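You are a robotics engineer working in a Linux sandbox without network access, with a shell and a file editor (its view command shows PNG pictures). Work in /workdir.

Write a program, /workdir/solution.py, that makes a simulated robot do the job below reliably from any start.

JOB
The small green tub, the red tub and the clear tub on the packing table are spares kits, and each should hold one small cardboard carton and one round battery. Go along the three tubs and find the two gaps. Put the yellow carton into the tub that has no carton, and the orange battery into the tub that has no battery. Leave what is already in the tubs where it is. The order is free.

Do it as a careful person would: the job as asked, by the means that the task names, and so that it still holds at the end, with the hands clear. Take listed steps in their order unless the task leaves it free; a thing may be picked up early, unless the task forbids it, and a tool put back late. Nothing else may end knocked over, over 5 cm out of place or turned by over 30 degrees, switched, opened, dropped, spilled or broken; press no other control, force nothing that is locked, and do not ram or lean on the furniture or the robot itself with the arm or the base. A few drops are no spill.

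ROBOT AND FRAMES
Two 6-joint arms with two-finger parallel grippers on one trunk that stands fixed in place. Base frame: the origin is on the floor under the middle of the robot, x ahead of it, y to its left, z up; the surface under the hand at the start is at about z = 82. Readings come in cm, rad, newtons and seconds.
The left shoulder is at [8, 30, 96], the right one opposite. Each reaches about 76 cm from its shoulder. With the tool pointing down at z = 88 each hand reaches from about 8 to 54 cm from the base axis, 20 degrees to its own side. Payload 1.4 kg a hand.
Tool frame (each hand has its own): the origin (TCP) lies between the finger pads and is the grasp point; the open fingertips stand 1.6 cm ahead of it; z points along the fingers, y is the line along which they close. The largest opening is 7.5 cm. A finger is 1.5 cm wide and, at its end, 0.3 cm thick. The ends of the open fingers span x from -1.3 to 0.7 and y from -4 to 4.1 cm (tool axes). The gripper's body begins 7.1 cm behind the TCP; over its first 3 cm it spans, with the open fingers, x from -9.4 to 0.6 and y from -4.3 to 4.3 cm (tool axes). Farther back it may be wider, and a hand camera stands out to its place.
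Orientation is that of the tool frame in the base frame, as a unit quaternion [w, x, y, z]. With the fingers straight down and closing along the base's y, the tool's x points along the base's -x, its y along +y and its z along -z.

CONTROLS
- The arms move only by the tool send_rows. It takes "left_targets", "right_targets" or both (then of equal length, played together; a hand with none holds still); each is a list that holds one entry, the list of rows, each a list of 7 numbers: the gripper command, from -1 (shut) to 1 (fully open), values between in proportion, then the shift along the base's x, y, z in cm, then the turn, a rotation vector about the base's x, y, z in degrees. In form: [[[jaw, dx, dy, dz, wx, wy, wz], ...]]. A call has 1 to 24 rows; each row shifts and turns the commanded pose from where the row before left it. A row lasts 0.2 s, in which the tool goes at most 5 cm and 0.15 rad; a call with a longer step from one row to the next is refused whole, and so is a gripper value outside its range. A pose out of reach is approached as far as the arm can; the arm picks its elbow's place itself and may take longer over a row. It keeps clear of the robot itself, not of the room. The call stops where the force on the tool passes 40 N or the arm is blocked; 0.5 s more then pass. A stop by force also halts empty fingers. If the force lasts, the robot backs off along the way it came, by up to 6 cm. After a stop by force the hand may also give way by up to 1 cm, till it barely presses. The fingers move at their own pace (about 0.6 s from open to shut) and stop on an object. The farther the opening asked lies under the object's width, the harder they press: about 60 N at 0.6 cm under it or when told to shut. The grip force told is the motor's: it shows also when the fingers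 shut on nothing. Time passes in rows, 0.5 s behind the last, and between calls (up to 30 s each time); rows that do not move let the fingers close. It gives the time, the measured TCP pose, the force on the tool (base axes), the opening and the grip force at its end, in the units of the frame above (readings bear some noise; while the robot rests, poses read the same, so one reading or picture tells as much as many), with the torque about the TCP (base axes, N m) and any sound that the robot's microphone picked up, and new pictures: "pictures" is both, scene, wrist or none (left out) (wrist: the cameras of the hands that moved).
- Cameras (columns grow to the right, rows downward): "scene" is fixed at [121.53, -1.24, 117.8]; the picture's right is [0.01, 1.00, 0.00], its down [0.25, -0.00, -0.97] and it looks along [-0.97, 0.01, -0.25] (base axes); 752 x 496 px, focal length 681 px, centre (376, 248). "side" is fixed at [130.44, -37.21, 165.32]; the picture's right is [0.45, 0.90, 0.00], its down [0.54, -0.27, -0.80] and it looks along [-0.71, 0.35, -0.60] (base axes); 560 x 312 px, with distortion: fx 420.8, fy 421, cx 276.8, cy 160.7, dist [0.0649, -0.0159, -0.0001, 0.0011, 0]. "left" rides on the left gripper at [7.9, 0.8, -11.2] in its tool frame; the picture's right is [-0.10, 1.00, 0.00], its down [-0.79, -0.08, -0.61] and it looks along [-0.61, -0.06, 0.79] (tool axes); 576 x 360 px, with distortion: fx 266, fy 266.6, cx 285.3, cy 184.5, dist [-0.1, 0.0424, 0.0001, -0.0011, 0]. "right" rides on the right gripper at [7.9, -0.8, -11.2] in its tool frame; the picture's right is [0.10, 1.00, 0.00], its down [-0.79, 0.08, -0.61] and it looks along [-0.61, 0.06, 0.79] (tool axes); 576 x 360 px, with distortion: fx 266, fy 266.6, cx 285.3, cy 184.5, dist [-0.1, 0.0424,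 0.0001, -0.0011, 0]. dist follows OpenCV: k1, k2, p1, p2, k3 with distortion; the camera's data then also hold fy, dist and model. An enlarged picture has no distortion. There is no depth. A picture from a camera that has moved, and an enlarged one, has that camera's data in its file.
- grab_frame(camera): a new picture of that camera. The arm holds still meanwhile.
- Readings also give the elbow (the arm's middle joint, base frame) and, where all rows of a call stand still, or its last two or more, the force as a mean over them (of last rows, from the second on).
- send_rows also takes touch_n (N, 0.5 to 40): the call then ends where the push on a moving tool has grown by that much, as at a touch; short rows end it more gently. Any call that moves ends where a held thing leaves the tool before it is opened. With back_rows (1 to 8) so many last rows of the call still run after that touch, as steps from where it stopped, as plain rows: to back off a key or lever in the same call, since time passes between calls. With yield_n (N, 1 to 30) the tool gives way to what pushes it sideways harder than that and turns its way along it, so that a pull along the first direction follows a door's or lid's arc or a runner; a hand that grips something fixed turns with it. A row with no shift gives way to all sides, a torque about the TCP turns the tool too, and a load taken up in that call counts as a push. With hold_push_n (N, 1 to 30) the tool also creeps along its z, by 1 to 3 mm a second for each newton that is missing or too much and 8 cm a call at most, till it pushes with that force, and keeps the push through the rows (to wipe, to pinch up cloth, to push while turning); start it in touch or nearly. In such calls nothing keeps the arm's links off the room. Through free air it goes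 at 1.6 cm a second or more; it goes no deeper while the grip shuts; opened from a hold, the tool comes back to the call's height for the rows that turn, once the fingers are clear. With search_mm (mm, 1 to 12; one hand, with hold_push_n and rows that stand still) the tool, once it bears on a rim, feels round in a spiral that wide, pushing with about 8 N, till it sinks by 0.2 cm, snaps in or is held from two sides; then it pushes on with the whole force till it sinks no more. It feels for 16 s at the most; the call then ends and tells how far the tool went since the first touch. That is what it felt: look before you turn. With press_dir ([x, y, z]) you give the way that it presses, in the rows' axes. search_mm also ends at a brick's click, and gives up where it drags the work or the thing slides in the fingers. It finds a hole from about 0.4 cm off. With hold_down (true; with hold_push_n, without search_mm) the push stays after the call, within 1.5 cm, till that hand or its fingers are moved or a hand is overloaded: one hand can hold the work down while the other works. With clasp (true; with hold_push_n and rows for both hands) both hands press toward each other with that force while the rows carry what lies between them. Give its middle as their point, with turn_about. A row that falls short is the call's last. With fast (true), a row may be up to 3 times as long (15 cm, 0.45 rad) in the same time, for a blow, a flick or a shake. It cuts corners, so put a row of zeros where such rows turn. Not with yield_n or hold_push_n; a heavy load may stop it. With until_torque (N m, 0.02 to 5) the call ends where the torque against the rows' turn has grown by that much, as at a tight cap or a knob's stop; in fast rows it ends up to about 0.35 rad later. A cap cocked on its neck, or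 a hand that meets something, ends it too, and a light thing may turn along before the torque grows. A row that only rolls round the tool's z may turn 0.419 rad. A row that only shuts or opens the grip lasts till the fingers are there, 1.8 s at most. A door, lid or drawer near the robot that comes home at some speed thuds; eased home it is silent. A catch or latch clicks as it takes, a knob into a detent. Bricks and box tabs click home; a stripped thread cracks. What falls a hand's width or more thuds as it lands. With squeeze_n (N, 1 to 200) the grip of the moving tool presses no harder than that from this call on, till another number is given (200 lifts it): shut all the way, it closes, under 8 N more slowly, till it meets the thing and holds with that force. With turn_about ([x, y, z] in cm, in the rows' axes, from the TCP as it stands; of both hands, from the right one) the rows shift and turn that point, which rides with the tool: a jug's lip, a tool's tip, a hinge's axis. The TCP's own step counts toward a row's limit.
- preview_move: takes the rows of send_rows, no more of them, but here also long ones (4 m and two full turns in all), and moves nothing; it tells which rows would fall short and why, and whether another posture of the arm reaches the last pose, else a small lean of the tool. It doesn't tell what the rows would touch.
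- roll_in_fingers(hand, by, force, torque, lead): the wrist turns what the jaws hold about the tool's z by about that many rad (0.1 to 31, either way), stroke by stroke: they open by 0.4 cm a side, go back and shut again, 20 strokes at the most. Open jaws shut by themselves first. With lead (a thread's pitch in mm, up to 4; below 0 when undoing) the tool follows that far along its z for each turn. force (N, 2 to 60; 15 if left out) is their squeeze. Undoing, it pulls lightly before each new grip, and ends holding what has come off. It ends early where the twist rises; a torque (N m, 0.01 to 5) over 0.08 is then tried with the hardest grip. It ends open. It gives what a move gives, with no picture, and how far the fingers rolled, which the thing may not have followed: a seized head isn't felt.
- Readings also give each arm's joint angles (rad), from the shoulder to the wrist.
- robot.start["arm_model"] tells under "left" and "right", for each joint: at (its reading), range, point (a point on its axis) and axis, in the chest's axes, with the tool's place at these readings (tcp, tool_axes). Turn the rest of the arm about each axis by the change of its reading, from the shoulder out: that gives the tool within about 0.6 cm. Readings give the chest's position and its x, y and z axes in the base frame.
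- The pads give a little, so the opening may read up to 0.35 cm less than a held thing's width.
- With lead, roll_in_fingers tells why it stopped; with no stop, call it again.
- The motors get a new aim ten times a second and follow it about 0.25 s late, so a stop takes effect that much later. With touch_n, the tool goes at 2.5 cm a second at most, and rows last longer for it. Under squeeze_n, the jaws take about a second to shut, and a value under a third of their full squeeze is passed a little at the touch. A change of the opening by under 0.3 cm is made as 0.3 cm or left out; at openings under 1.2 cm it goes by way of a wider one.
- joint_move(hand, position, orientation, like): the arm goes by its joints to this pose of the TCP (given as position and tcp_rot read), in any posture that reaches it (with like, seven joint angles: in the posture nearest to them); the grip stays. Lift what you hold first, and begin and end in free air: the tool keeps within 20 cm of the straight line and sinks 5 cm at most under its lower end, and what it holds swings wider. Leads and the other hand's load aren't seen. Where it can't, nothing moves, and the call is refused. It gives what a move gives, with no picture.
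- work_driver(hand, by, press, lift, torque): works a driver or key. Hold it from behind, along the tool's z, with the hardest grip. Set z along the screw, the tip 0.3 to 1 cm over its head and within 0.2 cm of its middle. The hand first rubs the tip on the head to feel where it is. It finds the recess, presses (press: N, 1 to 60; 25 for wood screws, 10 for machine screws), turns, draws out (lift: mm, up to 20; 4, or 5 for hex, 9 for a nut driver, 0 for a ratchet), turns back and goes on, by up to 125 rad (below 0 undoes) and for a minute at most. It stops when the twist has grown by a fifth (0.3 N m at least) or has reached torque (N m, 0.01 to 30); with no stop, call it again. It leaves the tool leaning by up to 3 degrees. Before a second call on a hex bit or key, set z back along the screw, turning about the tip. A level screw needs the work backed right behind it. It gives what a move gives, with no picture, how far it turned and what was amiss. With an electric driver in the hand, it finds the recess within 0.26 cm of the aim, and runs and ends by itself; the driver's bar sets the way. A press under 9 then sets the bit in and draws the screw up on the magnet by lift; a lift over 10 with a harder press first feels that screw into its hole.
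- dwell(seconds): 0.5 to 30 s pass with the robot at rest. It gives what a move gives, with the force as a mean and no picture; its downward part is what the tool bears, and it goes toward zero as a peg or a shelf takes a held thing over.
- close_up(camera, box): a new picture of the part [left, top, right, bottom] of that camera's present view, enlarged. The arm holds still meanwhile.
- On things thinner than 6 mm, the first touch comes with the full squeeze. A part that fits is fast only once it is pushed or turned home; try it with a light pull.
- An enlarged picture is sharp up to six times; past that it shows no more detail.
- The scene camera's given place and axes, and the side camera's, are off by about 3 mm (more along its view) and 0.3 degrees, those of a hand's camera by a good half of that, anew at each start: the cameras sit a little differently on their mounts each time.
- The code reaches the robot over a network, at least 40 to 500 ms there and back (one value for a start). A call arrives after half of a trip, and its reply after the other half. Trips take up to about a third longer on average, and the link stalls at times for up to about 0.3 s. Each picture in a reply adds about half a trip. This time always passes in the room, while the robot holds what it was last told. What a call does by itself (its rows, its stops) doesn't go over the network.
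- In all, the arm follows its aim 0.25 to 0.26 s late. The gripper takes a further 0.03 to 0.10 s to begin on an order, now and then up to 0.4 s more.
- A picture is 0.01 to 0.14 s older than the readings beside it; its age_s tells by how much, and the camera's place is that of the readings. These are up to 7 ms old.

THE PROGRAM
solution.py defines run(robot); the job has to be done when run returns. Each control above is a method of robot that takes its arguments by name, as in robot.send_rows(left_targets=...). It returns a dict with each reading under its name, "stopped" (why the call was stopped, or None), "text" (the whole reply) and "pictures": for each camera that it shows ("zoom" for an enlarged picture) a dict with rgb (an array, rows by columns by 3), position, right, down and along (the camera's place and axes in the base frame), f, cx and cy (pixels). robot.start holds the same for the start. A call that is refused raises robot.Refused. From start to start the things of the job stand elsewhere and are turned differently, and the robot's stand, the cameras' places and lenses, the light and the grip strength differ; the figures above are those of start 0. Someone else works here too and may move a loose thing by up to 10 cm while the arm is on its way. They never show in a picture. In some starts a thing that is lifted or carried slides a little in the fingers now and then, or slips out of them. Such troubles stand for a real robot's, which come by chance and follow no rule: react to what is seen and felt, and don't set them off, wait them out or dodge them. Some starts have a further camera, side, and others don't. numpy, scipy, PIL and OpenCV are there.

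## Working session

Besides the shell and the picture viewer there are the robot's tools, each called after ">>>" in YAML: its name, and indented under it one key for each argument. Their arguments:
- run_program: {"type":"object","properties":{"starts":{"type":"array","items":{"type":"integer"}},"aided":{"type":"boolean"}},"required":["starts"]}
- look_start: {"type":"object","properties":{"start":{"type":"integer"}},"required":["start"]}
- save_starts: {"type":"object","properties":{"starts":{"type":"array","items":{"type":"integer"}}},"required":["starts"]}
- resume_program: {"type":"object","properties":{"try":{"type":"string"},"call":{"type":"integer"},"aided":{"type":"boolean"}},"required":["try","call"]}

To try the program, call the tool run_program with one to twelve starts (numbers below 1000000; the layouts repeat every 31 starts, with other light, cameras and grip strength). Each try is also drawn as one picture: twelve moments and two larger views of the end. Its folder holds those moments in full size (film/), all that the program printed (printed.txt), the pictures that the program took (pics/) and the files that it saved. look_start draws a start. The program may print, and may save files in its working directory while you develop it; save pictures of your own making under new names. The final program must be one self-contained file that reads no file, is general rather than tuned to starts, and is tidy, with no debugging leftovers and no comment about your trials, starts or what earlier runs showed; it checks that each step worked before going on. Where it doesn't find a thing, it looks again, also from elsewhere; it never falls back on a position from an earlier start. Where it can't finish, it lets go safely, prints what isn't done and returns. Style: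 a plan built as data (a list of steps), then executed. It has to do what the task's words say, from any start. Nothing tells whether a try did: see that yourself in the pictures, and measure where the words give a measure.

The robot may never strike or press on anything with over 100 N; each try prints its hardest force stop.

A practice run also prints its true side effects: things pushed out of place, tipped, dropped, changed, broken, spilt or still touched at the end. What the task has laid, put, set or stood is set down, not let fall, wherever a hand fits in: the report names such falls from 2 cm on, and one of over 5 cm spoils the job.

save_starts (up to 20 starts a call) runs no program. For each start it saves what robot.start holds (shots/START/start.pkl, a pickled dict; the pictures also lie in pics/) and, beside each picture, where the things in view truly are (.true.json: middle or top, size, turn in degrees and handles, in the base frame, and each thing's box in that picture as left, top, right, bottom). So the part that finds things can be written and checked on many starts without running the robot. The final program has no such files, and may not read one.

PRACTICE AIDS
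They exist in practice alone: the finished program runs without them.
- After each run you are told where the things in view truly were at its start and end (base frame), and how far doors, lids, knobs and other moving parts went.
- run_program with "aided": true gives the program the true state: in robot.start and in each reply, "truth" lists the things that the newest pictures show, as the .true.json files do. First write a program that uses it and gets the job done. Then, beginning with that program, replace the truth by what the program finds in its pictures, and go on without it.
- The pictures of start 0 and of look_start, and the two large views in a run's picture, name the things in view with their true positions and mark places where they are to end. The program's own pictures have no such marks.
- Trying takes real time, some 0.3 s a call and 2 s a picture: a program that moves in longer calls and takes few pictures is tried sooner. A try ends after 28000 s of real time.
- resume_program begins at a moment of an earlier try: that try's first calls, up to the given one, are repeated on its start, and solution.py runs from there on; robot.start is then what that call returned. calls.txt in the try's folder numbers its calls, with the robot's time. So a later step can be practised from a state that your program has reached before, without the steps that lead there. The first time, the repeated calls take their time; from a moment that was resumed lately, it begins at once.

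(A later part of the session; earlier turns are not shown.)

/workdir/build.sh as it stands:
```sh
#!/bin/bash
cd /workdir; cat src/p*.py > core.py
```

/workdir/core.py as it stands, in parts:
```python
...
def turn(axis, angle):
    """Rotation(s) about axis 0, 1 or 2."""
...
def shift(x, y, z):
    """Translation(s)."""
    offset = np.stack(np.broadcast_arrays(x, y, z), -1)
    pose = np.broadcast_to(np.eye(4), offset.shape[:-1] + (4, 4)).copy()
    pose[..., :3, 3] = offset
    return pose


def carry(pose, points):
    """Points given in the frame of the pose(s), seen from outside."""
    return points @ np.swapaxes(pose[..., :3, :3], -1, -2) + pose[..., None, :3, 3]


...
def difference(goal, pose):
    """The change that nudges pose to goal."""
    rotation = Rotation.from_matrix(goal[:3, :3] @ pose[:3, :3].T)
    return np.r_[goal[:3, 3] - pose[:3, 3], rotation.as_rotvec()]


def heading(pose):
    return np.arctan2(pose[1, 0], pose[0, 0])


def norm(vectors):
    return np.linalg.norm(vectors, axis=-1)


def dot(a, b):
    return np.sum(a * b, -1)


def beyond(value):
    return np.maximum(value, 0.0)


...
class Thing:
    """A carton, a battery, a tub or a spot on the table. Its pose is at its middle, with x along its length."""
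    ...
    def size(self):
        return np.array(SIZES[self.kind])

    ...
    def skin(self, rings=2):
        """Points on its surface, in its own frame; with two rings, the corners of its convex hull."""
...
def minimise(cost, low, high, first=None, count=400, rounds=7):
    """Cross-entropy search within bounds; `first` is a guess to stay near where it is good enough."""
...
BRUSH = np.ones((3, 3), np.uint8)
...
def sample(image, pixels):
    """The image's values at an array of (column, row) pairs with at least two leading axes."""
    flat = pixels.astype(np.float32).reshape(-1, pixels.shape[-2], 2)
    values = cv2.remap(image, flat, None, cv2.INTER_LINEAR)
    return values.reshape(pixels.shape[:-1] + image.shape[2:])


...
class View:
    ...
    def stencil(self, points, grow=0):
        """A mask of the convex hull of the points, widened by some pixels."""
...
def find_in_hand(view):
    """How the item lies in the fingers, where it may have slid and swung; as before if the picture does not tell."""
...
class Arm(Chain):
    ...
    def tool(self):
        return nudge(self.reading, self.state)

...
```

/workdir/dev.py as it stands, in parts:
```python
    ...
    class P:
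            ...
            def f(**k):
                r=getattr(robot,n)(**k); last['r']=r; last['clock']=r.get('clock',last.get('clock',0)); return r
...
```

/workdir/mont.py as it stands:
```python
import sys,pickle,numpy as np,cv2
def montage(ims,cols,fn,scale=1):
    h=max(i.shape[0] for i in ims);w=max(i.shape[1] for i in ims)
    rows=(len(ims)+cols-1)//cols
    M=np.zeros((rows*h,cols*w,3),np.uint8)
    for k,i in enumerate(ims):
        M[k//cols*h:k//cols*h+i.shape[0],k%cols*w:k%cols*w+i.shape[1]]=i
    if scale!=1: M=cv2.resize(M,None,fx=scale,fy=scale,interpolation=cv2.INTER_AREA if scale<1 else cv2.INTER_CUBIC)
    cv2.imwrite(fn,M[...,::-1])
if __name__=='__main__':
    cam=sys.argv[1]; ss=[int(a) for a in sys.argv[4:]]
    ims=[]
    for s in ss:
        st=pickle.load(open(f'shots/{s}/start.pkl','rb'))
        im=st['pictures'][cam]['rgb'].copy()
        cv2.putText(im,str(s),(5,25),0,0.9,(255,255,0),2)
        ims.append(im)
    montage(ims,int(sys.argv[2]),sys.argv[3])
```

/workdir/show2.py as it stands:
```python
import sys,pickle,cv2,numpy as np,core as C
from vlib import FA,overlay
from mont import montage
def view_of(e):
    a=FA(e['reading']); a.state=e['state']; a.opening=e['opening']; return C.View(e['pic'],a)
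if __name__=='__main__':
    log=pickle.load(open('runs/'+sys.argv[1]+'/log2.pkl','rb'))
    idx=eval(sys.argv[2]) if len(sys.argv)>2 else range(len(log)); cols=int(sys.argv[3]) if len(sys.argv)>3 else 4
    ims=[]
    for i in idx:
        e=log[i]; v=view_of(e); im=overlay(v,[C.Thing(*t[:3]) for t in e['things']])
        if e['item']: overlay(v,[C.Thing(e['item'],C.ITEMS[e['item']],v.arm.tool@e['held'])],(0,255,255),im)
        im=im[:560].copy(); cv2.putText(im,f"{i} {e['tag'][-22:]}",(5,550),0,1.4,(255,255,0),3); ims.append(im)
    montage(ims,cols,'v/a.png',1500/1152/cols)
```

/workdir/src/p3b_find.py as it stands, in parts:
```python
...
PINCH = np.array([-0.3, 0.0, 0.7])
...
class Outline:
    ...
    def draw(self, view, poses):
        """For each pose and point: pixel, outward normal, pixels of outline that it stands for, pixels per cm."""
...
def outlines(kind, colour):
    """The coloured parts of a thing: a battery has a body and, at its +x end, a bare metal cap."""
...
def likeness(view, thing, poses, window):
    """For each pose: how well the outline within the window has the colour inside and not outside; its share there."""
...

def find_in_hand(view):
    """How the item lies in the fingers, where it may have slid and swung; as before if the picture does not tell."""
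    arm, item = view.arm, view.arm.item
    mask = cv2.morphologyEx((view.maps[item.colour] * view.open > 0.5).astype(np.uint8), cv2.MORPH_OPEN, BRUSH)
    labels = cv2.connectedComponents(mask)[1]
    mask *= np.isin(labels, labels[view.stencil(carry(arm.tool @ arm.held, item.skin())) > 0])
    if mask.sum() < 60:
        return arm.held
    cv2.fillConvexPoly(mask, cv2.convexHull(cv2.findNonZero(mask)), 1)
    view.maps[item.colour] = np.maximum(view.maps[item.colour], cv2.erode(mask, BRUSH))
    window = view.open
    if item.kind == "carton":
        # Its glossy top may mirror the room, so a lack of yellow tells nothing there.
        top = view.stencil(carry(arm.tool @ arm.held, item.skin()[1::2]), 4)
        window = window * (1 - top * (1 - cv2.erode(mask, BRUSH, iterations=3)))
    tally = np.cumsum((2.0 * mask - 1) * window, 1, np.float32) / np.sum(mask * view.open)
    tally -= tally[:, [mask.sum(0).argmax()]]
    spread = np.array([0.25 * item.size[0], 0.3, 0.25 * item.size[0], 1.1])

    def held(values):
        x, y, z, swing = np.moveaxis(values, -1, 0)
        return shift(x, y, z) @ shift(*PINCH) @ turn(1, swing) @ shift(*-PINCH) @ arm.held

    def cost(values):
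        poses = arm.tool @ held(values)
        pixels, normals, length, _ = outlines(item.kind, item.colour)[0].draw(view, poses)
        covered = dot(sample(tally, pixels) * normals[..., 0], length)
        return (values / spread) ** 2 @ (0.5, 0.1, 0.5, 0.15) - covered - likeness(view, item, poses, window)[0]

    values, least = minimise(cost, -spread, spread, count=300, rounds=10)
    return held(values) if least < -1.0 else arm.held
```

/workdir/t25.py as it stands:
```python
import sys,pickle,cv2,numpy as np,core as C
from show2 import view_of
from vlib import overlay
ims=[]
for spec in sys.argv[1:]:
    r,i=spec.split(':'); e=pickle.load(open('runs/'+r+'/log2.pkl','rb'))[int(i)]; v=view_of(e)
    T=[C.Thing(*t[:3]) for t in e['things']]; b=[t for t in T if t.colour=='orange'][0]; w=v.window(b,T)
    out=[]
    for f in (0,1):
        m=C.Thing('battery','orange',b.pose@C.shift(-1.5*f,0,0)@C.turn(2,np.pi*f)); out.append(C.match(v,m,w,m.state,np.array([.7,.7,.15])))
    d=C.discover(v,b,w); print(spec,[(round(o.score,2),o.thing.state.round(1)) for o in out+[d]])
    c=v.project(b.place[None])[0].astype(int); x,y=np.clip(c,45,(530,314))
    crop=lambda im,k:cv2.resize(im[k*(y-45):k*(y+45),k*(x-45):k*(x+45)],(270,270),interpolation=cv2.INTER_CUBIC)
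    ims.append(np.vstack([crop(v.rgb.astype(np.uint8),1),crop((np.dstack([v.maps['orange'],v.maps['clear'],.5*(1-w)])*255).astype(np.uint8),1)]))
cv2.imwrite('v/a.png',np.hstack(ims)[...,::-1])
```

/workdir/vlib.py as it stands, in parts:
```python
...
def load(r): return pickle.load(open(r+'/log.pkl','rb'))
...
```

>>> run_program:
  starts: [46,43,53]
  aided: true

```text
start 46: the program ran to its end; ended at 482 s after 259 calls; force stops 0; side effects: none; picture: runs/013_start46/film.png
truly, at the start (base frame, cm): valve carton middle [45.1, 7.4, 83.4], turned 85.0 degrees; finished badge tub middle [63.7, -5.3, 83.7], turned 164.0 degrees; rechargeable cell middle [55.2, 19.2, 82.7], turned 18.0 degrees; weak valve tub middle [66.0, 15.0, 84.0], turned 90.0 degrees; postal scale tare button middle [53.7, -34.5, 85.6], slid to -0.0 (shut 0.0, open 0.2); postal scale on button middle [53.7, -19.5, 85.6], slid to -0.0 (shut 0.0, open 0.2); rechargeable cell middle [59.6, 30.0, 83.1], turned 90.0 degrees; postal scale middle [63.0, -27.0, 83.7], turned -90.0 degrees; food box middle [64.0, 30.0, 85.0], turned -180.0 degrees; scale pan middle [66.5, -27.0, 86.6], slid to -0.0 (shut -0.2, open 0.8); valve carton middle [66.5, 30.0, 83.8], turned 90.0 degrees; packed mailer middle [56.0, -52.0, 83.5], turned -86.0 degrees; valve carton middle [63.5, 15.0, 83.8], turned 90.0 degrees; rechargeable cell middle [60.8, -4.5, 83.1], turned 164.0 degrees; stationery drawer middle [62.2, -48.7, 69.8], slid to 0.0 (shut 0.0, open 33.6); mailer drawer middle [62.2, 10.0, 69.8], slid to 0.0 (shut 0.0, open 33.6)
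truly, at the end (base frame, cm): valve carton middle [64.2, -5.1, 83.8], turned 162.0 degrees; finished badge tub middle [63.7, -5.3, 83.7], turned 164.0 degrees; rechargeable cell middle [70.6, 15.3, 83.1], turned 150.0 degrees; weak valve tub middle [66.0, 15.0, 84.0], turned 90.0 degrees; postal scale tare button middle [53.7, -34.5, 85.6], slid to -0.0 (shut 0.0, open 0.2); postal scale on button middle [53.7, -19.5, 85.6], slid to -0.0 (shut 0.0, open 0.2); rechargeable cell middle [59.6, 30.0, 83.1], turned 90.0 degrees; packed mailer middle [56.0, -52.0, 83.5], turned -86.0 degrees; postal scale middle [63.0, -27.0, 83.7], turned -90.0 degrees; food box middle [64.0, 30.0, 85.0], turned -180.0 degrees; scale pan middle [66.5, -27.0, 86.6], slid to -0.0 (shut -0.2, open 0.8); valve carton middle [66.5, 30.0, 83.8], turned 90.0 degrees; valve carton middle [63.5, 15.0, 83.8], turned 90.0 degrees; self inking stamp middle [54.0, -70.0, 85.7], turned -90.0 degrees; stationery drawer middle [62.2, -48.7, 69.8], slid to 0.0 (shut 0.0, open 33.6)
truly, parts that move: postal scale tare button slides from 0 (shut) to 2 (open) mm: -0 at the start, -0 to -0 on the way, -0 at the end; postal scale on button slides from 0 (shut) to 2 (open) mm: -0 at the start, -0 to -0 on the way, -0 at the end; scale pan slides from -2 (shut) to 8 (open) mm: -0 at the start, -0 to -0 on the way, -0 at the end; stationery drawer slides from 0 (shut) to 336 (open) mm: 0 at the start, 0 to 0 on the way, 0 at the end; mailer drawer slides from 0 (shut) to 336 (open) mm: 0 at the start, 0 to 0 on the way, 0 at the end; upper die slides from -2 (shut) to 57 (open) mm: 55 at the start, 55 to 55 on the way, 55 at the end; label printer print button slides from 0 (shut) to 2 (open) mm: -0 at the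 start, -0 to -0 on the way, -0 at the end; sealer arm turns from 14 (shut) to 0 (open) degrees: 14 at the start, 14 to 14 on the way, 14 at the end
119s Trouble: the yellow carton or the green tub has shifted
332s Trouble: the orange battery was held in a way that does not fit into the red tub
looks 49 real 1089

start 43: the program ran to its end; ended at 425 s after 215 calls; force stops 0; side effects: none; picture: runs/013_start43/film.png
truly, at the start (base frame, cm): valve carton middle [45.9, -6.5, 83.4], turned 3.0 degrees; finished badge tub middle [63.7, -8.0, 83.7], turned -162.0 degrees; rechargeable cell middle [54.0, 6.6, 82.7], turned 99.0 degrees; weak valve tub middle [66.0, 10.0, 84.0], turned 90.0 degrees; postal scale on button middle [53.7, -24.5, 85.6], slid to -0.0 (shut 0.0, open 0.2); postal scale tare button middle [53.7, -39.5, 85.6], slid to -0.0 (shut 0.0, open 0.2); rechargeable cell middle [59.6, 25.0, 83.1], turned 90.0 degrees; postal scale middle [63.0, -32.0, 83.7], turned -90.0 degrees; food box middle [64.0, 25.0, 85.0], turned -180.0 degrees; scale pan middle [66.5, -32.0, 86.6], slid to -0.0 (shut -0.2, open 0.8); valve carton middle [66.5, 25.0, 83.8], turned 90.0 degrees; rechargeable cell middle [60.9, -9.0, 83.1], turned -162.0 degrees; valve carton middle [63.5, 10.0, 83.8], turned 90.0 degrees; packed mailer middle [56.0, -57.0, 83.5], turned -86.0 degrees; stationery drawer middle [62.2, -53.7, 69.8], slid to 0.0 (shut 0.0, open 33.6); mailer drawer middle [62.2, 5.0, 69.8], slid to 0.0 (shut 0.0, open 33.6)
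truly, at the end (base frame, cm): valve carton middle [65.6, -8.4, 83.8], turned -164.0 degrees; finished badge tub middle [64.1, -8.2, 83.7], turned -164.0 degrees; rechargeable cell middle [71.6, 11.0, 83.1], turned -1.0 degrees; weak valve tub middle [66.0, 10.0, 84.0], turned 90.0 degrees; postal scale tare button middle [53.7, -39.5, 85.6], slid to -0.0 (shut 0.0, open 0.2); postal scale on button middle [53.7, -24.5, 85.6], slid to -0.0 (shut 0.0, open 0.2); rechargeable cell middle [59.6, 25.0, 83.1], turned 90.0 degrees; postal scale middle [63.0, -32.0, 83.7], turned -90.0 degrees; packed mailer middle [56.0, -57.0, 83.5], turned -86.0 degrees; food box middle [64.0, 25.0, 85.0], turned -180.0 degrees; scale pan middle [66.5, -32.0, 86.6], slid to -0.0 (shut -0.2, open 0.8); valve carton middle [66.5, 25.0, 83.8], turned 90.0 degrees; rechargeable cell middle [61.2, -9.0, 83.1], turned -164.0 degrees; valve carton middle [63.4, 10.0, 83.8], turned 90.0 degrees
truly, parts that move: postal scale on button slides from 0 (shut) to 2 (open) mm: -0 at the start, -0 to -0 on the way, -0 at the end; postal scale tare button slides from 0 (shut) to 2 (open) mm: -0 at the start, -0 to -0 on the way, -0 at the end; scale pan slides from -2 (shut) to 8 (open) mm: -0 at the start, -0 to -0 on the way, -0 at the end; stationery drawer slides from 0 (shut) to 336 (open) mm: 0 at the start, 0 to 0 on the way, 0 at the end; mailer drawer slides from 0 (shut) to 336 (open) mm: 0 at the start, 0 to 0 on the way, 0 at the end; upper die slides from -2 (shut) to 57 (open) mm: 55 at the start, 55 to 55 on the way, 55 at the end; sealer arm turns from 14 (shut) to 0 (open) degrees: 14 at the start, 14 to 14 on the way, 14 at the end; label printer print button slides from 0 (shut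) to 2 (open) mm: -0 at the start, -0 to -0 on the way, -0 at the end
94s Trouble: the yellow carton is not where it was
143s Trouble: the yellow carton or the green tub has shifted
359s Trouble: the orange battery or the spot has shifted
looks 41 real 961

start 53: the program ran to its end; ended at 683 s after 424 calls; force stops 0; side effects: none; picture: runs/013_start53/film.png
truly, at the start (base frame, cm): valve carton middle [55.1, -9.2, 83.4], turned 111.0 degrees; finished badge tub middle [68.8, -13.9, 83.7], turned -112.0 degrees; rechargeable cell middle [58.6, 5.9, 82.7], turned 125.0 degrees; weak valve tub middle [71.0, 5.0, 84.0], turned 90.0 degrees; postal scale on button middle [58.7, -29.5, 85.6], slid to -0.0 (shut 0.0, open 0.2); postal scale tare button middle [58.7, -44.5, 85.6], slid to -0.0 (shut 0.0, open 0.2); rechargeable cell middle [64.6, 20.0, 83.1], turned 90.0 degrees; postal scale middle [68.0, -37.0, 83.7], turned -90.0 degrees; food box middle [69.0, 20.0, 85.0], turned -180.0 degrees; rechargeable cell middle [67.7, -16.7, 83.1], turned -112.0 degrees; scale pan middle [71.5, -37.0, 86.6], slid to -0.0 (shut -0.2, open 0.8); valve carton middle [71.5, 20.0, 83.8], turned 90.0 degrees; packed mailer middle [61.0, -62.0, 83.5], turned -86.0 degrees; valve carton middle [68.5, 5.0, 83.8], turned 90.0 degrees; stationery drawer middle [67.2, -58.7, 69.8], slid to 0.0 (shut 0.0, open 33.6); badge drawer middle [67.2, 58.7, 69.8], slid to 0.0 (shut 0.0, open 33.6)
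truly, at the end (base frame, cm): valve carton middle [69.3, -13.0, 83.8], turned 74.0 degrees; finished badge tub middle [68.9, -13.9, 83.7], turned -112.0 degrees; rechargeable cell middle [61.0, 5.9, 82.7], turned 149.0 degrees; weak valve tub middle [70.6, 5.7, 84.0], turned 93.0 degrees; postal scale on button middle [58.7, -29.5, 85.6], slid to -0.0 (shut 0.0, open 0.2); postal scale tare button middle [58.7, -44.5, 85.6], slid to -0.0 (shut 0.0, open 0.2); postal scale middle [68.0, -37.0, 83.7], turned -90.0 degrees; rechargeable cell middle [64.6, 20.0, 83.1], turned 90.0 degrees; scale pan middle [71.5, -37.0, 86.6], slid to -0.0 (shut -0.2, open 0.8); packed mailer middle [61.0, -62.0, 83.5], turned -86.0 degrees; rechargeable cell middle [67.8, -16.7, 83.1], turned -112.0 degrees; food box middle [69.0, 20.0, 85.0], turned -180.0 degrees
truly, parts that move: postal scale on button slides from 0 (shut) to 2 (open) mm: -0 at the start, -0 to -0 on the way, -0 at the end; postal scale tare button slides from 0 (shut) to 2 (open) mm: -0 at the start, -0 to -0 on the way, -0 at the end; scale pan slides from -2 (shut) to 8 (open) mm: -0 at the start, -0 to -0 on the way, -0 at the end; stationery drawer slides from 0 (shut) to 336 (open) mm: 0 at the start, 0 to 0 on the way, 0 at the end; badge drawer slides from 0 (shut) to 336 (open) mm: 0 at the start, 0 to 0 on the way, 0 at the end; mailer drawer slides from 0 (shut) to 336 (open) mm: 0 at the start, 0 to 0 on the way, 0 at the end; upper die slides from -2 (shut) to 57 (open) mm: 55 at the start, 55 to 55 on the way, 55 at the end; badge press lever turns from 55 (shut) to 0 (open) degrees: 55 at the start, 55 to 55 on the way, 55 at the end
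125s Trouble: the yellow carton or the green tub has shifted
353s Trouble: the orange battery was held in a way that does not fit into the red tub
442s Trouble: the orange battery or the red tub has shifted
455s Trouble: the orange battery or the red tub has shifted
466s Trouble: the orange battery or the red tub has shifted
498s Trouble: the orange battery is held up 3.2 cm before its place
528s Trouble: the orange battery is held up 3.2 cm before its place
554s Trouble: the orange battery is held up 3.1 cm before its place
577s Trouble: the orange battery is held up 3.2 cm before its place
604s Trouble: the orange battery is held up 3.3 cm before its place
630s Trouble: the orange battery is held up 3.3 cm before its place
630s NOT DONE: put the orange battery into its tub
looks 69 real 1746
```

```bash
cd /workdir; ls runs | tail -4; grep -n "FAKE=" solution.py; cut -c1-175 runs/013_start53/events.txt | awk '$1>375 && $1<532' | grep -v "^ *[0-9.]* *settle z9"
```

```text
012_start43
013_start43
013_start46
013_start53
48:FAKE=True
 376.7 LOOK 37 r fill_gap>locate tool [ 47.62 -42.89  99.65] err [-0.   -0.07  0.08] [-1.  -1.   2.5] []
 384.1 LOOK 38 r fill_gap>locate tool [ 44.43 -43.65  99.84] err [-0.42 -0.4   0.03] [-0.8 -2.   3.6] ['green tub', 'yellow carton', 'blue battery']
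 394.6 LOOK 39 l fill_gap>locate tool [62.49  9.47 97.91] err [ 0.16  0.5  -0.17] [0.1 2.1 2.5] ['green tub', 'red tub', 'yellow carton', 'orange battery', 'blue carton']
 394.6    best_of cost 11.4 [ 1.3   0.45 -0.23  2.78 -3.17  3.15 -3.06  0.41  0.01  0.7 ]
 410.1    settle z88.4 miss [-0.19  0.14 -0.24] lead [ 0.16  0.36 -0.61]
 410.1 LOOK 40 l fill_gap>pick tool [60.91  6.64 88.48] err [ 0.15  0.12 -0.31] [0.1 1.6 1.9] ['green tub', 'red tub', 'yellow carton', 'orange battery', 'clear tub', 'green b
 412.8    settle z88.4 miss [-0.11 -0.1   0.01] lead [-0.07  0.15 -0.51]
 415.1    settle z86.9 miss [0.   0.08 0.05] lead [ 0.36 -0.03  1.23]
 415.1 LOOK 41 l fill_gap>pick>descend tool [60.78  7.35 86.75] err [ 0.2   0.29 -0.38] [0.2 1.6 2.1] ['green tub', 'red tub', 'yellow carton', 'orange battery', 'clear tub', 
 416.9    settle z86.9 miss [-0.06  0.07  0.02] lead [0.3  0.04 1.25]
 417.9    settle z85.4 miss [-0.01  0.03 -0.29] lead [0.29 0.06 0.96]
 417.9 LOOK 42 l fill_gap>pick>descend tool [60.63  7.16 85.68] err [ 0.15  0.25 -0.37] [0.3 1.6 2. ] ['green tub', 'red tub', 'yellow carton', 'orange battery', 'clear tub', 
 422.6    settle z85.4 miss [-0.05 -0.01 -0.14] lead [-0.15  0.14 -0.69]
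 427.2    settle z83.9 miss [ 0.08 -0.1  -0.22] lead [ 0.35 -0.14 -1.32]
 428.0    touch_down depth 1.20 z84.08 lead [ 0.36 -0.15 -1.28]
 429.5    set_jaw 1.90 -> 1.91
 430.3    touch_down depth 0.50 z84.05 lead [-0.05  0.07 -0.91]
 432.7    set_jaw 0.00 -> 1.34
 434.5 LOOK 43 l fill_gap>pick tool [61.25  7.11 89.93] err [ 0.24  0.29 -0.35] [0.1 1.5 2.1] ['green tub', 'red tub', 'yellow carton', 'clear tub', 'green battery']
 434.5    held change [0.15 0.05 0.49] [ 0. -4. -0.] opening 1.34
 434.5    best_of cost 4.9 [-3.12  3.2  -3.07  0.47  0.    0.2 ]
 442.4 LOOK 44 l fill_gap>set_down tool [68.31  7.94 91.1 ] err [ 0.41  0.26 -0.46] [-0.2  1.8  2. ] ['red tub', 'blue carton']
 442.4    held change [-0.2   0.02 -1.48] [-0. 52.  0.] opening 1.34
 442.4 PRINT Trouble: the orange battery or the red tub has shifted
 445.5    best_of cost 16.0 [-2.51  2.99 -3.18 -0.57  0.65  0.1 ]
 455.4    settle z89.8 miss [ 0.07  0.03 -0.01] lead [0.22 0.21 0.34]
 455.4 LOOK 45 l fill_gap>set_down tool [69.1   8.   89.82] err [ 0.26 -0.01 -0.49] [-0.3  2.4  2. ] ['red tub', 'blue carton', 'clear tub', 'green battery']
 455.4    held change [-0.42  0.07 -0.32] [ 0. 17. -0.] opening 1.34
 455.4 PRINT Trouble: the orange battery or the red tub has shifted
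 459.6    best_of cost 12.7 [-1.78  3.83 -2.96 -0.77  0.8   0.12]
 466.0    settle z89.8 miss [ 0.12 -0.04  0.23] lead [ 0.28 -0.16 -0.13]
 466.0 LOOK 46 l fill_gap>set_down tool [69.95  9.18 89.78] err [ 0.34  0.1  -0.25] [0.3 2.4 2.3] ['red tub', 'blue carton']
 466.0    held change [-0.1  -0.01 -0.07] [ 0. -3.  0.] opening 1.34
 466.0 PRINT Trouble: the orange battery or the red tub has shifted
 470.5    best_of cost 16.4 [-2.7   3.84 -2.97 -0.71  0.75  0.1 ]
 475.8    settle z89.6 miss [ 0.01 -0.08  0.11] lead [ 0.28 -0.13  1.37]
 475.8 LOOK 47 l fill_gap>set_down tool [69.05  8.78 89.24] err [ 0.34 -0.15 -0.48] [-0.1  2.4  1.8] ['red tub', 'blue carton', 'clear tub', 'green battery']
 475.8    held change [ 0.16 -0.01  0.09] [ 0.  0. -0.] opening 1.3
 480.0    settle z89.8 miss [-0.01  0.06  0.02] lead [ 0.15  0.26 -0.46]
 484.5    settle z88.5 miss [-0.11 -0.09 -0.26] lead [0.3 0.2 1.5]
 484.5 LOOK 48 l fill_gap>set_down>descend tool [70.23  8.97 88.79] err [ 0.37 -0.22 -0.47] [0.2 2.4 1.7] ['red tub', 'blue carton', 'green battery']
 489.5    settle z88.5 miss [ 0.01  0.07 -0.36] lead [ 0.18  0.23 -0.38]
 492.6    settle z87.3 miss [-0.28  0.09 -0.5 ] lead [-0.62  0.5  -1.6 ]
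 492.6 LOOK 49 l fill_gap>set_down>descend tool [70.46  9.02 87.95] err [ 0.41 -0.14 -0.29] [0.3 2.3 1.7] ['red tub', 'blue carton', 'green battery']
 495.0    settle z87.3 miss [-0.29 -0.   -0.67] lead [-0.89  0.6  -1.77]
 497.8    settle z86.0 miss [-0.67  0.06 -1.78] lead [-1.27  0.66 -2.88]
 497.8 PRINT Trouble: the orange battery is held up 3.2 cm before its place
 502.2    best_of cost 12.4 [-1.76  3.77 -2.93 -0.69  0.8   0.1 ]
 507.8    settle z89.7 miss [-0.09 -0.02 -0.02] lead [ 0.27 -0.18  1.36]
 507.8 LOOK 50 l fill_gap>set_down tool [70.21  9.08 89.63] err [ 0.41 -0.05 -0.36] [0.4 2.5 1.8] ['red tub', 'blue carton', 'green battery']
 507.8    held change [ 0.11 -0.09 -0.25] [-0.  2.  0.] opening 1.3
 511.7    settle z89.6 miss [-0.04  0.03 -0.01] lead [-0.03 -0.13 -0.9 ]
 516.2    settle z88.3 miss [-0.03 -0.02  0.3 ] lead [ 0.03 -0.06  0.84]
 516.2 LOOK 51 l fill_gap>set_down>descend tool [70.13  9.01 87.98] err [ 0.38 -0.05 -0.42] [0.5 2.4 1.8] ['red tub', 'blue carton']
 518.5    settle z88.3 miss [0.11 0.   0.09] lead [ 0.28 -0.14  1.16]
 523.1    settle z87.1 miss [-0.22  0.01 -0.57] lead [-0.8   0.51 -1.67]
 523.1 LOOK 52 l fill_gap>set_down>descend tool [70.37  8.91 87.79] err [ 0.36 -0.12 -0.28] [0.3 2.1 1.8] ['red tub', 'blue carton']
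 525.4    settle z87.1 miss [-0.11  0.13 -0.74] lead [-0.71  0.73 -1.84]
 527.6    settle z85.8 miss [-0.32  0.2  -1.9 ] lead [-0.92  0.8  -3.  ]
 527.6 PRINT Trouble: the orange battery is held up 3.2 cm before its place
```

```bash
cd /workdir; python - <<'EOF'
import pickle
log=pickle.load(open('runs/013_start53/log2.pkl','rb'))
print([(i,round(e['clock']),e['tag'][-16:]) for i,e in enumerate(log) if 380<e['clock']<560])
EOF
```

```text
[(38, 384, 'fill_gap>locate'), (39, 395, 'fill_gap>locate'), (40, 410, 'fill_gap>pick'), (41, 415, 'gap>pick>descend'), (42, 418, 'gap>pick>descend'), (43, 434, 'fill_gap>pick'), (44, 442, 'ill_gap>set_down'), (45, 455, 'ill_gap>set_down'), (46, 466, 'ill_gap>set_down'), (47, 476, 'ill_gap>set_down'), (48, 484, 'set_down>descend'), (49, 493, 'set_down>descend'), (50, 508, 'ill_gap>set_down'), (51, 516, 'set_down>descend'), (52, 523, 'set_down>descend'), (53, 538, 'ill_gap>set_down'), (54, 542, 'set_down>descend'), (55, 550, 'set_down>descend')]
```

```bash
cd /workdir; python t11.py 013_start53 "range(43,56)" | cut -c1-260; python show2.py 013_start53 "[43,44,45,47,49,52]" 3
```

```text
43 sl0.8 | red tub [ 0.36 -0.06] 0 hand 3.20@[-0.9   0.97  1.6 ]| blue cart [ 0.46 -0.08] 1 hand 4.56@[-0.9  -0.67  1.6 ] | held [ 0.75 -0.09 -0.25] z 88.5 tilt -5 [('yaw', 97.0), ('tilt', 1), ('foot_top_z', [87.8, 89.2])]
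44 sl0.8 | red tub [ 0.26 -0.05] 1 hand 3.87@[0.45 0.97 1.6 ]| blue cart [ 0.36 -0.08] 0 hand 4.58@[ 0.45 -0.97  1.6 ] | held [-0.07 -0.04  1.12] z 89.4 tilt 25 [('yaw', 98.0), ('tilt', 25), ('foot_top_z', [87.7, 91.1])]
45 sl0.9 | red tub [ 0.32 -0.08] 0 hand 2.68@[0.45 0.97 1.6 ]| blue cart [ 0.32 -0.1 ] 0 hand 3.37@[0.45 0.67 1.6 ] | held [0.04 0.75 1.43] z 88.4 tilt 47 [('yaw', 113.0), ('tilt', 19), ('foot_top_z', [87.2, 89.5])]
46 sl1.1 | red tub [ 0.2  -0.11] -1 hand 2.00@[0.45 0.97 1.6 ]| blue cart [ 0.34 -0.18] 1 hand 4.35@[ 0.45 -0.67  1.6 ]| clear tub [-0.26 -0.05] -2 hand 4.37@[-2.18  1.37 -0.2 ] | held [-0.55  0.34  1.67] z 88.2 tilt 42 [('yaw', 138.0), ('tilt', 22), ('foot_to
47 sl2.5 | red tub [ 0.31 -0.18] -1 hand 1.63@[0.45 0.95 1.6 ]| blue cart [ 0.42 -0.16] 1 hand 3.60@[ 0.45 -0.65  1.6 ] | held [-0.36  0.48  1.59] z 87.6 tilt 42 [('yaw', 131.0), ('tilt', 29), ('foot_top_z', [86.3, 89.0])]
48 sl1.5 | red tub [ 0.34 -0.12] -1 hand 1.16@[0.45 0.95 1.6 ]| blue cart [ 0.47 -0.15] 1 hand 3.39@[ 0.45 -0.65  1.6 ]| clear tub [0.03 0.24] -3 hand 4.19@[-3.47  1.72 -1.6 ] | held [-0.36  0.33  1.64] z 87.1 tilt 42 [('yaw', 136.0), ('tilt', 30), ('foot_top_
49 sl1.8 | red tub [ 0.29 -0.18] -1 hand 0.55@[0.45 0.95 1.6 ]| blue cart [ 0.44 -0.23] 1 hand 2.87@[ 0.45 -0.95  1.6 ]| clear tub [0.02 0.23] -3 hand 3.60@[-3.47  1.72 -1.6 ] | held [-0.43  0.28  1.5 ] z 86.4 tilt 41 [('yaw', 136.0), ('tilt', 31), ('foot_top_
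50 sl2.3 | red tub [ 0.24 -0.17] -1 hand 1.90@[0.45 0.95 1.6 ]| blue cart [ 0.36 -0.29] 1 hand 4.34@[ 0.45 -0.65  1.6 ] | held [-0.64 -0.04  1.72] z 88.0 tilt 41 [('yaw', 135.0), ('tilt', 33), ('foot_top_z', [86.6, 89.4])]
51 sl1.9 | red tub [ 0.25 -0.17] -2 hand 0.57@[0.45 0.95 1.6 ]| blue cart [ 0.36 -0.29] 1 hand 3.02@[ 0.45 -0.95  1.6 ]| clear tub [0.01 0.22] -3 hand 3.68@[-3.47  1.72 -1.6 ] | held [-0.63 -0.01  1.79] z 86.3 tilt 43 [('yaw', 135.0), ('tilt', 32), ('foot_top_
52 sl2.2 | red tub [ 0.24 -0.1 ] -1 hand 0.70@[-0.9   0.95  1.6 ]| blue cart [ 0.37 -0.08] 1 hand 2.82@[ 0.45 -0.95  1.6 ]| clear tub [0.01 0.23] -3 hand 3.59@[-4.21  1.92 -2.4 ] | held [-0.69  0.2   1.69] z 86.2 tilt 42 [('yaw', 134.0), ('tilt', 33), ('foot_t
53 sl1.1 | red tub [ 0.22 -0.1 ] -1 hand 1.95@[0.45 0.95 1.6 ]| blue cart [ 0.42 -0.11] 1 hand 4.27@[ 0.45 -0.65  1.6 ] | held [-0.74  0.01  1.89] z 87.9 tilt 44 [('yaw', 135.0), ('tilt', 30), ('foot_top_z', [86.6, 89.3])]
54 sl2.3 | red tub [ 0.17 -0.19] -2 hand 0.67@[0.45 0.95 1.6 ]| blue cart [ 0.38 -0.25] 0 hand 3.75@[ 0.45 -0.95  1.6 ]| clear tub [-0.    0.22] -3 hand 3.65@[-3.47  1.72 -1.6 ]| blue cart [0.36 0.28] -0 hand 7.92@[-2.83  1.53 -0.9 ] | held [-0.94 -0.18  1.81]
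55 sl2.5 | red tub [ 0.17 -0.17] -1 hand 0.63@[0.45 0.95 1.6 ]| blue cart [ 0.36 -0.2 ] 1 hand 3.12@[ 0.45 -0.95  1.6 ]| clear tub [-0.01  0.22] -3 hand 3.51@[-3.47  1.72 -1.6 ] | held [-0.89 -0.05  1.7 ] z 86.2 tilt 41 [('yaw', 134.0), ('tilt', 35), ('foot_to
```

View /workdir/v/a.png

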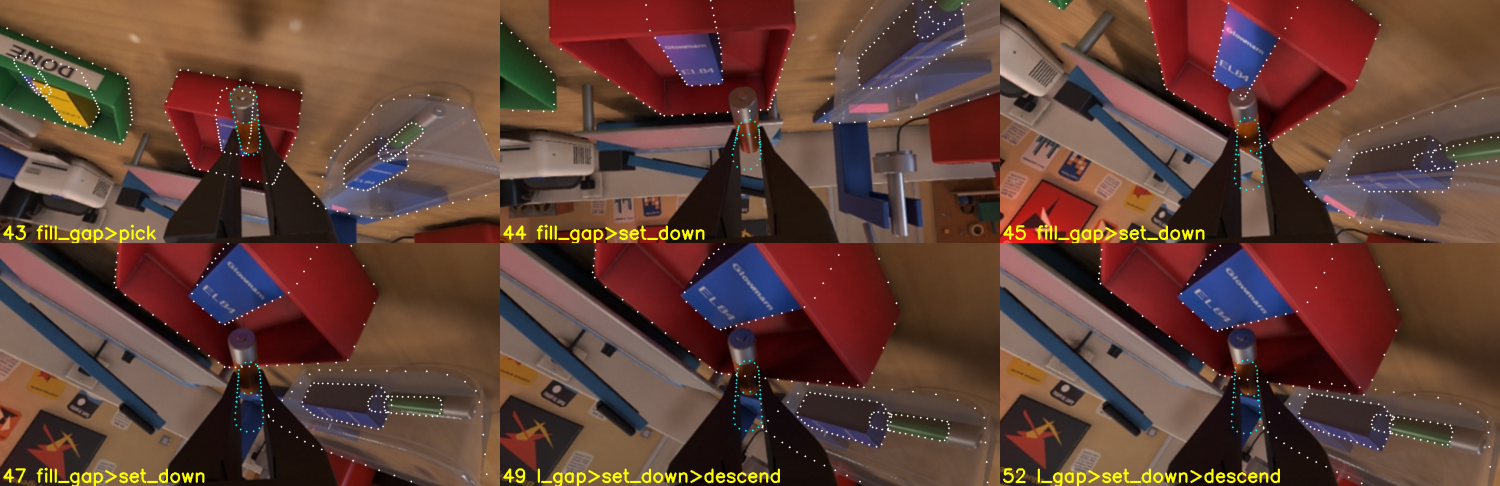

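```bash
cd /workdir; python t11.py 013_start53 "range(39,43)" | grep -o -E "^[0-9]+|orange ba \[[^]]*\] -?[0-9]+"; python t25.py 013_start53:39 013_start53:40 013_start53:41 013_start53:42; cp v/a.png v/b.png; python - <<'EOF'
import pickle,numpy as np,core as C,cv2
from show2 import view_of
np.set_printoptions(precision=2,suppress=True)
log=pickle.load(open('runs/013_start53/log2.pkl','rb'))
print(log[43]['held0']); print([ (i,np.degrees(C.heading(t[2])).round()) for i in range(39,43) for t in log[i]['things'] if t[1]=='orange'])
ims=[]
for i in (43,44,45,47):
    v=view_of(log[i]); crop=lambda im:cv2.resize(im[110:240,235:335],(270,351),interpolation=cv2.INTER_CUBIC)
    ims.append(np.vstack([crop((255*(v.rgb/255)**.7).astype(np.uint8)),crop((np.dstack([v.maps['orange'],v.maps['clear'],.5*(1-v.open)])*255).astype(np.uint8))]))
top=cv2.imread('v/b.png'); cv2.imwrite('v/a.png',cv2.resize(np.vstack([top,np.hstack(ims)[...,::-1]]),None,fx=.8,fy=.8))
EOF
```

```text
39
40
orange ba [ 0.2  -0.06] 1
41
orange ba [ 0.14 -0.1 ] 1
42
orange ba [ 0.14 -0.08] 1
013_start53:39 [(0.92, array([60.4,  7.1, -3. ])), (0.69, array([62. ,  7.4,  0.1])), (0.92, array([60.4,  7.2, -3. ]))]
013_start53:40 [(0.95, array([60.4,  7. , -3. ])), (0.79, array([62.8,  7.2,  0.1])), (0.95, array([60.4,  7. , -3. ]))]
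013_start53:41 [(0.99, array([60.5,  6.9, -3. ])), (0.77, array([62.9,  7.2,  0.2])), (0.99, array([60.4,  6.9, -3. ]))]
013_start53:42 [(0.94, array([60.5,  6.9, -3. ])), (0.72, array([63.4,  7.1,  0.1])), (0.93, array([60.4,  6.9, -3. ]))]
[[ 0.9  -0.   -0.44  0.87]
 [-0.   -1.   -0.   -0.  ]
 [-0.44  0.   -0.9   0.92]
 [ 0.    0.    0.    1.  ]]
[(39, np.float64(-171.0)), (40, np.float64(-172.0)), (41, np.float64(-172.0)), (42, np.float64(-172.0))]
```

View /workdir/v/a.png

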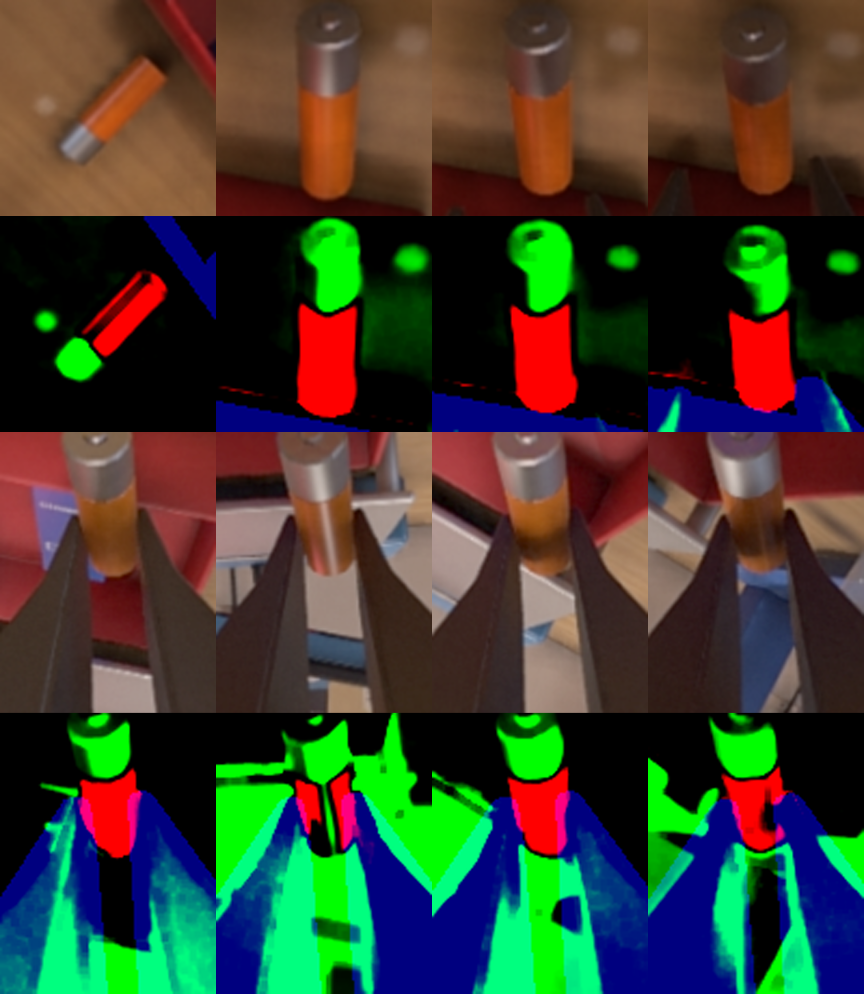

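```bash
cd /workdir; cat > t26.py <<'EOF'
# chain-wise in-hand evaluation; prints only notable cases
import sys,pickle,glob,cv2,numpy as np,core as C,os
from show2 import view_of
np.set_printoptions(precision=1,suppress=True,linewidth=200)
if not os.path.exists('/tmp/hand.pkl'):
    H=[]
    for r in sorted(glob.glob('runs/0[01]*/log2.pkl')):
        if r[5:8]<'010': continue
        for i,e in enumerate(pickle.load(open(r,'rb'))):
            if e['in_hand'] and e['truth'] and 'seen' in e: H.append((r[5:-9],i,e))
    pickle.dump(H,open('/tmp/hand.pkl','wb'))
H=pickle.load(open('/tmp/hand.pkl','rb'))
held=None; E={'carton':[],'battery':[]}; out=''
for run,i,e in H:
    if run=='011_start46' and e['item']=='battery': continue
    v=view_of(e); a=v.arm; a.item=C.Thing(e['item'],C.ITEMS[e['item']],np.eye(4)); a.held=e['held0'] if e['tag'].endswith('pick') else held
    held=C.find_in_hand(v); P=a.tool@held
    w=min((t for t in e['truth'] if t['name']==('valve carton' if e['item']=='carton' else 'rechargeable cell')),key=lambda t:C.norm(np.array(t['centre'])-P[:3,3]),default=None)
    if w and C.norm(w['centre']-P[:3,3])<4:
        z=C.carry(P,a.item.skin())[:,2]; f=w['foot_top_z']; df,dh=z.min()-f[0],np.ptp(z)-np.ptp(f); E[e['item']].append((df,dh,C.norm((P[:3,3]-w['centre'])[:2])))
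        if abs(df)>.85 or abs(dh)>.85: out+=f" {run[1:3]}s{run[9:]}:{i}{e['item'][0]} f{df:+.1f} h{dh:+.1f} sw{np.degrees(C.difference(held,a.held)[4]):.0f};"
print(out)
for k,x in E.items(): x=np.array(x); print(k,len(x),'rms',np.sqrt((x**2).mean(0)).round(2).tolist(),'median',np.median(abs(x),0).round(2).tolist())
EOF
time python t26.py
```

```text
 10s17:21b f+1.3 h-0.9 sw23; 10s17:22b f+1.4 h-0.5 sw2; 10s17:26b f+1.2 h-0.2 sw0; 10s17:30b f+1.0 h-0.2 sw-2; 10s17:34b f+1.0 h-0.3 sw-4; 11s41:20b f-0.7 h+0.9 sw-12; 11s41:21b f+0.6 h-0.9 sw20; 11s44:20b f+0.9 h+0.0 sw-60; 11s44:26b f+2.4 h-0.7 sw-7; 11s44:28b f+1.9 h-0.7 sw0; 11s47:12c f-1.1 h+1.8 sw17; 13s46:31b f-0.7 h+1.1 sw-17; 13s53:44b f+1.1 h+0.0 sw53; 13s53:45b f+0.4 h+2.2 sw16; 13s53:46b f+0.8 h+1.8 sw-2; 13s53:47b f+0.7 h+1.6 sw0; 13s53:50b f+0.9 h+1.5 sw2; 13s53:53b f+0.9 h+1.7 sw-1; 13s53:56b f+1.0 h+1.5 sw1; 13s53:59b f+1.1 h+1.5 sw1; 13s53:62b f+0.9 h+1.6 sw-2; 13s53:65b f+1.3 h+1.3 sw-3;
carton 55 rms [0.29, 0.4, 0.55] median [0.13, 0.23, 0.49]
battery 65 rms [0.68, 0.73, 0.62] median [0.27, 0.34, 0.46]
real	0m13.397s
user	0m19.894s
sys	0m0.568s
```

```bash
cd /workdir; python - <<'EOF'
s=open('src/p3b_find.py').read()
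a=s.index('def find_in_hand(')
s=s[:a]+'''def find_in_hand(view):
    """How the item lies in the fingers, where it may have slid and swung; as before if the picture does not tell."""
    arm, item = view.arm, view.arm.item
    mask = (view.maps[item.colour] * cv2.dilate(view.open, BRUSH, iterations=GROW) > 0.5).astype(np.uint8)
    mask = cv2.morphologyEx(mask, cv2.MORPH_OPEN, BRUSH)
    labels = cv2.connectedComponents(mask)[1]
    mask *= np.isin(labels, labels[view.stencil(carry(arm.tool @ arm.held, item.skin())) > 0])
    if np.sum(mask * view.open) < 60:
        return arm.held
    cv2.fillConvexPoly(mask, cv2.convexHull(cv2.findNonZero(mask)), 1)
    view.maps[item.colour] = np.maximum(view.maps[item.colour], cv2.erode(mask, BRUSH))
    window = view.open
    if item.kind == "carton":
        # Its glossy top may mirror the room, so a lack of yellow tells nothing there.
        top = view.stencil(carry(arm.tool @ arm.held, item.skin()[1::2]), 4)
        window = window * (1 - top * (1 - cv2.erode(mask, BRUSH, iterations=3)))
    tally = np.cumsum((2.0 * mask - 1) * window, 1, np.float32) / np.sum(mask * view.open)
    tally -= tally[:, [mask.sum(0).argmax()]]
    spread = np.array([0.25 * item.size[0], 0.3, 0.25 * item.size[0], 1.1])

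    def held(values):
        x, y, z, swing = np.moveaxis(values, -1, 0)
        return shift(x, y, z) @ shift(*PINCH) @ turn(1, swing) @ shift(*-PINCH) @ arm.held

    def cost(values):
        poses = arm.tool @ held(values)
        pixels, normals, length, _ = outlines(item.kind, item.colour)[0].draw(view, poses)
        covered = dot(sample(tally, pixels) * normals[..., 0], length)
        uphill = beyond(poses[:, 2, 3] - (arm.tool @ arm.held)[2, 3])
        return ((values / spread) ** 2 @ (0.5, 0.1, 0.5, 0.15) + UP * uphill + SPIKE * np.minimum(np.abs(values[:, 3]), 0.25) / 0.25
                - covered - likeness(view, item, poses, window)[0])

    values, least = minimise(cost, -spread, spread, count=300, rounds=10)
    return held(values) if least < -1.0 else arm.held


GROW, UP, SPIKE = 4, 0.3, 0.1


'''
open('src/p3b_find.py','w').write(s)
EOF
./build.sh; sed -i 's/^held=None; E=/if len(sys.argv)>1: C.GROW,C.UP,C.SPIKE=eval(sys.argv[1])\nheld=None; E=/' t26.py; for p in "4,0,0" "0,.3,0" "4,.3,0" "4,.3,.05" "4,.3,.1" "3,.6,.15"; do echo "== $p"; python t26.py $p; done
```

```text
== 4,0,0
 10s17:21b f+1.3 h-0.9 sw24; 10s17:22b f+1.4 h-0.5 sw2; 10s17:26b f+1.2 h-0.2 sw0; 10s17:30b f+1.0 h-0.2 sw-3; 10s17:34b f+1.0 h-0.3 sw-4; 10s6:13c f-0.1 h-1.4 sw13; 11s41:20b f-0.7 h+0.9 sw-12; 11s44:20b f+0.9 h-0.0 sw-58; 11s44:26b f+2.4 h-0.7 sw-7; 11s44:28b f+1.9 h-0.7 sw2; 11s47:12c f-0.9 h+1.4 sw14; 13s46:31b f-0.6 h+1.0 sw-16; 13s53:44b f+1.2 h+0.6 sw61; 13s53:45b f+0.5 h+2.2 sw7; 13s53:46b f+0.8 h+1.8 sw-1; 13s53:47b f+0.7 h+1.6 sw0; 13s53:50b f+1.0 h+1.5 sw2; 13s53:53b f+0.9 h+1.7 sw-1; 13s53:56b f+1.1 h+1.5 sw1; 13s53:59b f+1.1 h+1.5 sw1; 13s53:62b f+0.9 h+1.6 sw-2; 13s53:65b f+1.3 h+1.3 sw-3;
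carton 55 rms [0.28, 0.4, 0.55] median [0.13, 0.21, 0.49]
battery 65 rms [0.69, 0.73, 0.63] median [0.26, 0.33, 0.46]
== 0,.3,0
 10s17:21b f+1.3 h-0.9 sw23; 10s17:22b f+1.3 h-0.4 sw3; 10s17:26b f+1.1 h-0.2 sw0; 10s17:30b f+0.9 h-0.2 sw-3; 10s17:34b f+0.9 h-0.3 sw-5; 11s41:20b f-0.7 h+0.9 sw-12; 11s41:21b f+0.6 h-0.9 sw20; 11s44:20b f+0.9 h+0.0 sw-60; 11s44:26b f+2.3 h-0.6 sw-8; 11s44:28b f+1.8 h-0.5 sw-0; 11s47:12c f-1.1 h+1.8 sw15; 13s46:31b f-0.6 h+1.0 sw-16; 13s53:44b f+0.6 h-1.7 sw24;
carton 55 rms [0.35, 0.42, 0.63] median [0.21, 0.24, 0.58]
battery 65 rms [0.54, 0.43, 0.75] median [0.2, 0.24, 0.51]
== 4,.3,0
 10s17:21b f+1.3 h-0.9 sw23; 10s17:22b f+1.4 h-0.4 sw3; 10s17:26b f+1.1 h-0.2 sw0; 10s17:30b f+0.9 h-0.2 sw-3; 10s17:34b f+0.9 h-0.3 sw-4; 10s6:13c f-0.1 h-1.3 sw11; 11s41:20b f-1.2 h+1.9 sw-26; 11s41:21b f+0.6 h-0.9 sw33; 11s44:20b f+0.9 h-0.0 sw-58; 11s44:26b f+2.3 h-0.6 sw-8; 11s44:28b f+1.8 h-0.5 sw1; 11s47:12c f-1.3 h+1.6 sw13; 13s46:31b f-0.7 h+1.1 sw-17;
carton 55 rms [0.36, 0.44, 0.63] median [0.24, 0.22, 0.6]
battery 65 rms [0.55, 0.44, 0.73] median [0.18, 0.24, 0.52]
== 4,.3,.05
 10s17:21b f+1.3 h-0.9 sw24; 10s17:22b f+1.4 h-0.5 sw1; 10s17:26b f+1.1 h-0.3 sw0; 10s17:30b f+1.0 h-0.2 sw-1; 10s17:34b f+1.0 h-0.3 sw-4; 11s44:20b f+0.9 h-0.0 sw-58; 11s44:26b f+2.4 h-0.7 sw-1; 11s44:28b f+1.9 h-0.6 sw-0; 11s47:12c f-1.0 h+1.5 sw12;
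carton 55 rms [0.32, 0.38, 0.63] median [0.22, 0.17, 0.59]
battery 65 rms [0.54, 0.35, 0.69] median [0.15, 0.23, 0.5]
== 4,.3,.1
 10s17:21b f+1.3 h-0.9 sw23; 10s17:22b f+1.4 h-0.5 sw-0; 10s17:26b f+1.1 h-0.3 sw0; 10s17:30b f+1.0 h-0.2 sw-0; 10s17:34b f+1.0 h-0.1 sw1; 11s44:20b f+0.9 h-0.0 sw-58; 11s44:26b f+2.4 h-0.8 sw-0; 11s44:28b f+1.9 h-0.6 sw-0;
carton 55 rms [0.27, 0.27, 0.62] median [0.21, 0.14, 0.54]
battery 65 rms [0.55, 0.33, 0.71] median [0.16, 0.19, 0.49]
== 3,.6,.15
 10s17:21b f+1.3 h-0.9 sw23; 10s17:22b f+1.4 h-0.5 sw-0; 10s17:26b f+1.1 h-0.3 sw0; 10s17:30b f+0.9 h-0.2 sw0; 10s17:34b f+0.9 h-0.1 sw0; 11s44:20b f+0.9 h-0.0 sw-58; 11s44:26b f+2.3 h-0.8 sw0; 11s44:28b f+1.8 h-0.7 sw-0;
carton 55 rms [0.3, 0.26, 0.67] median [0.23, 0.12, 0.56]
battery 65 rms [0.53, 0.34, 0.66] median [0.14, 0.2, 0.51]
```

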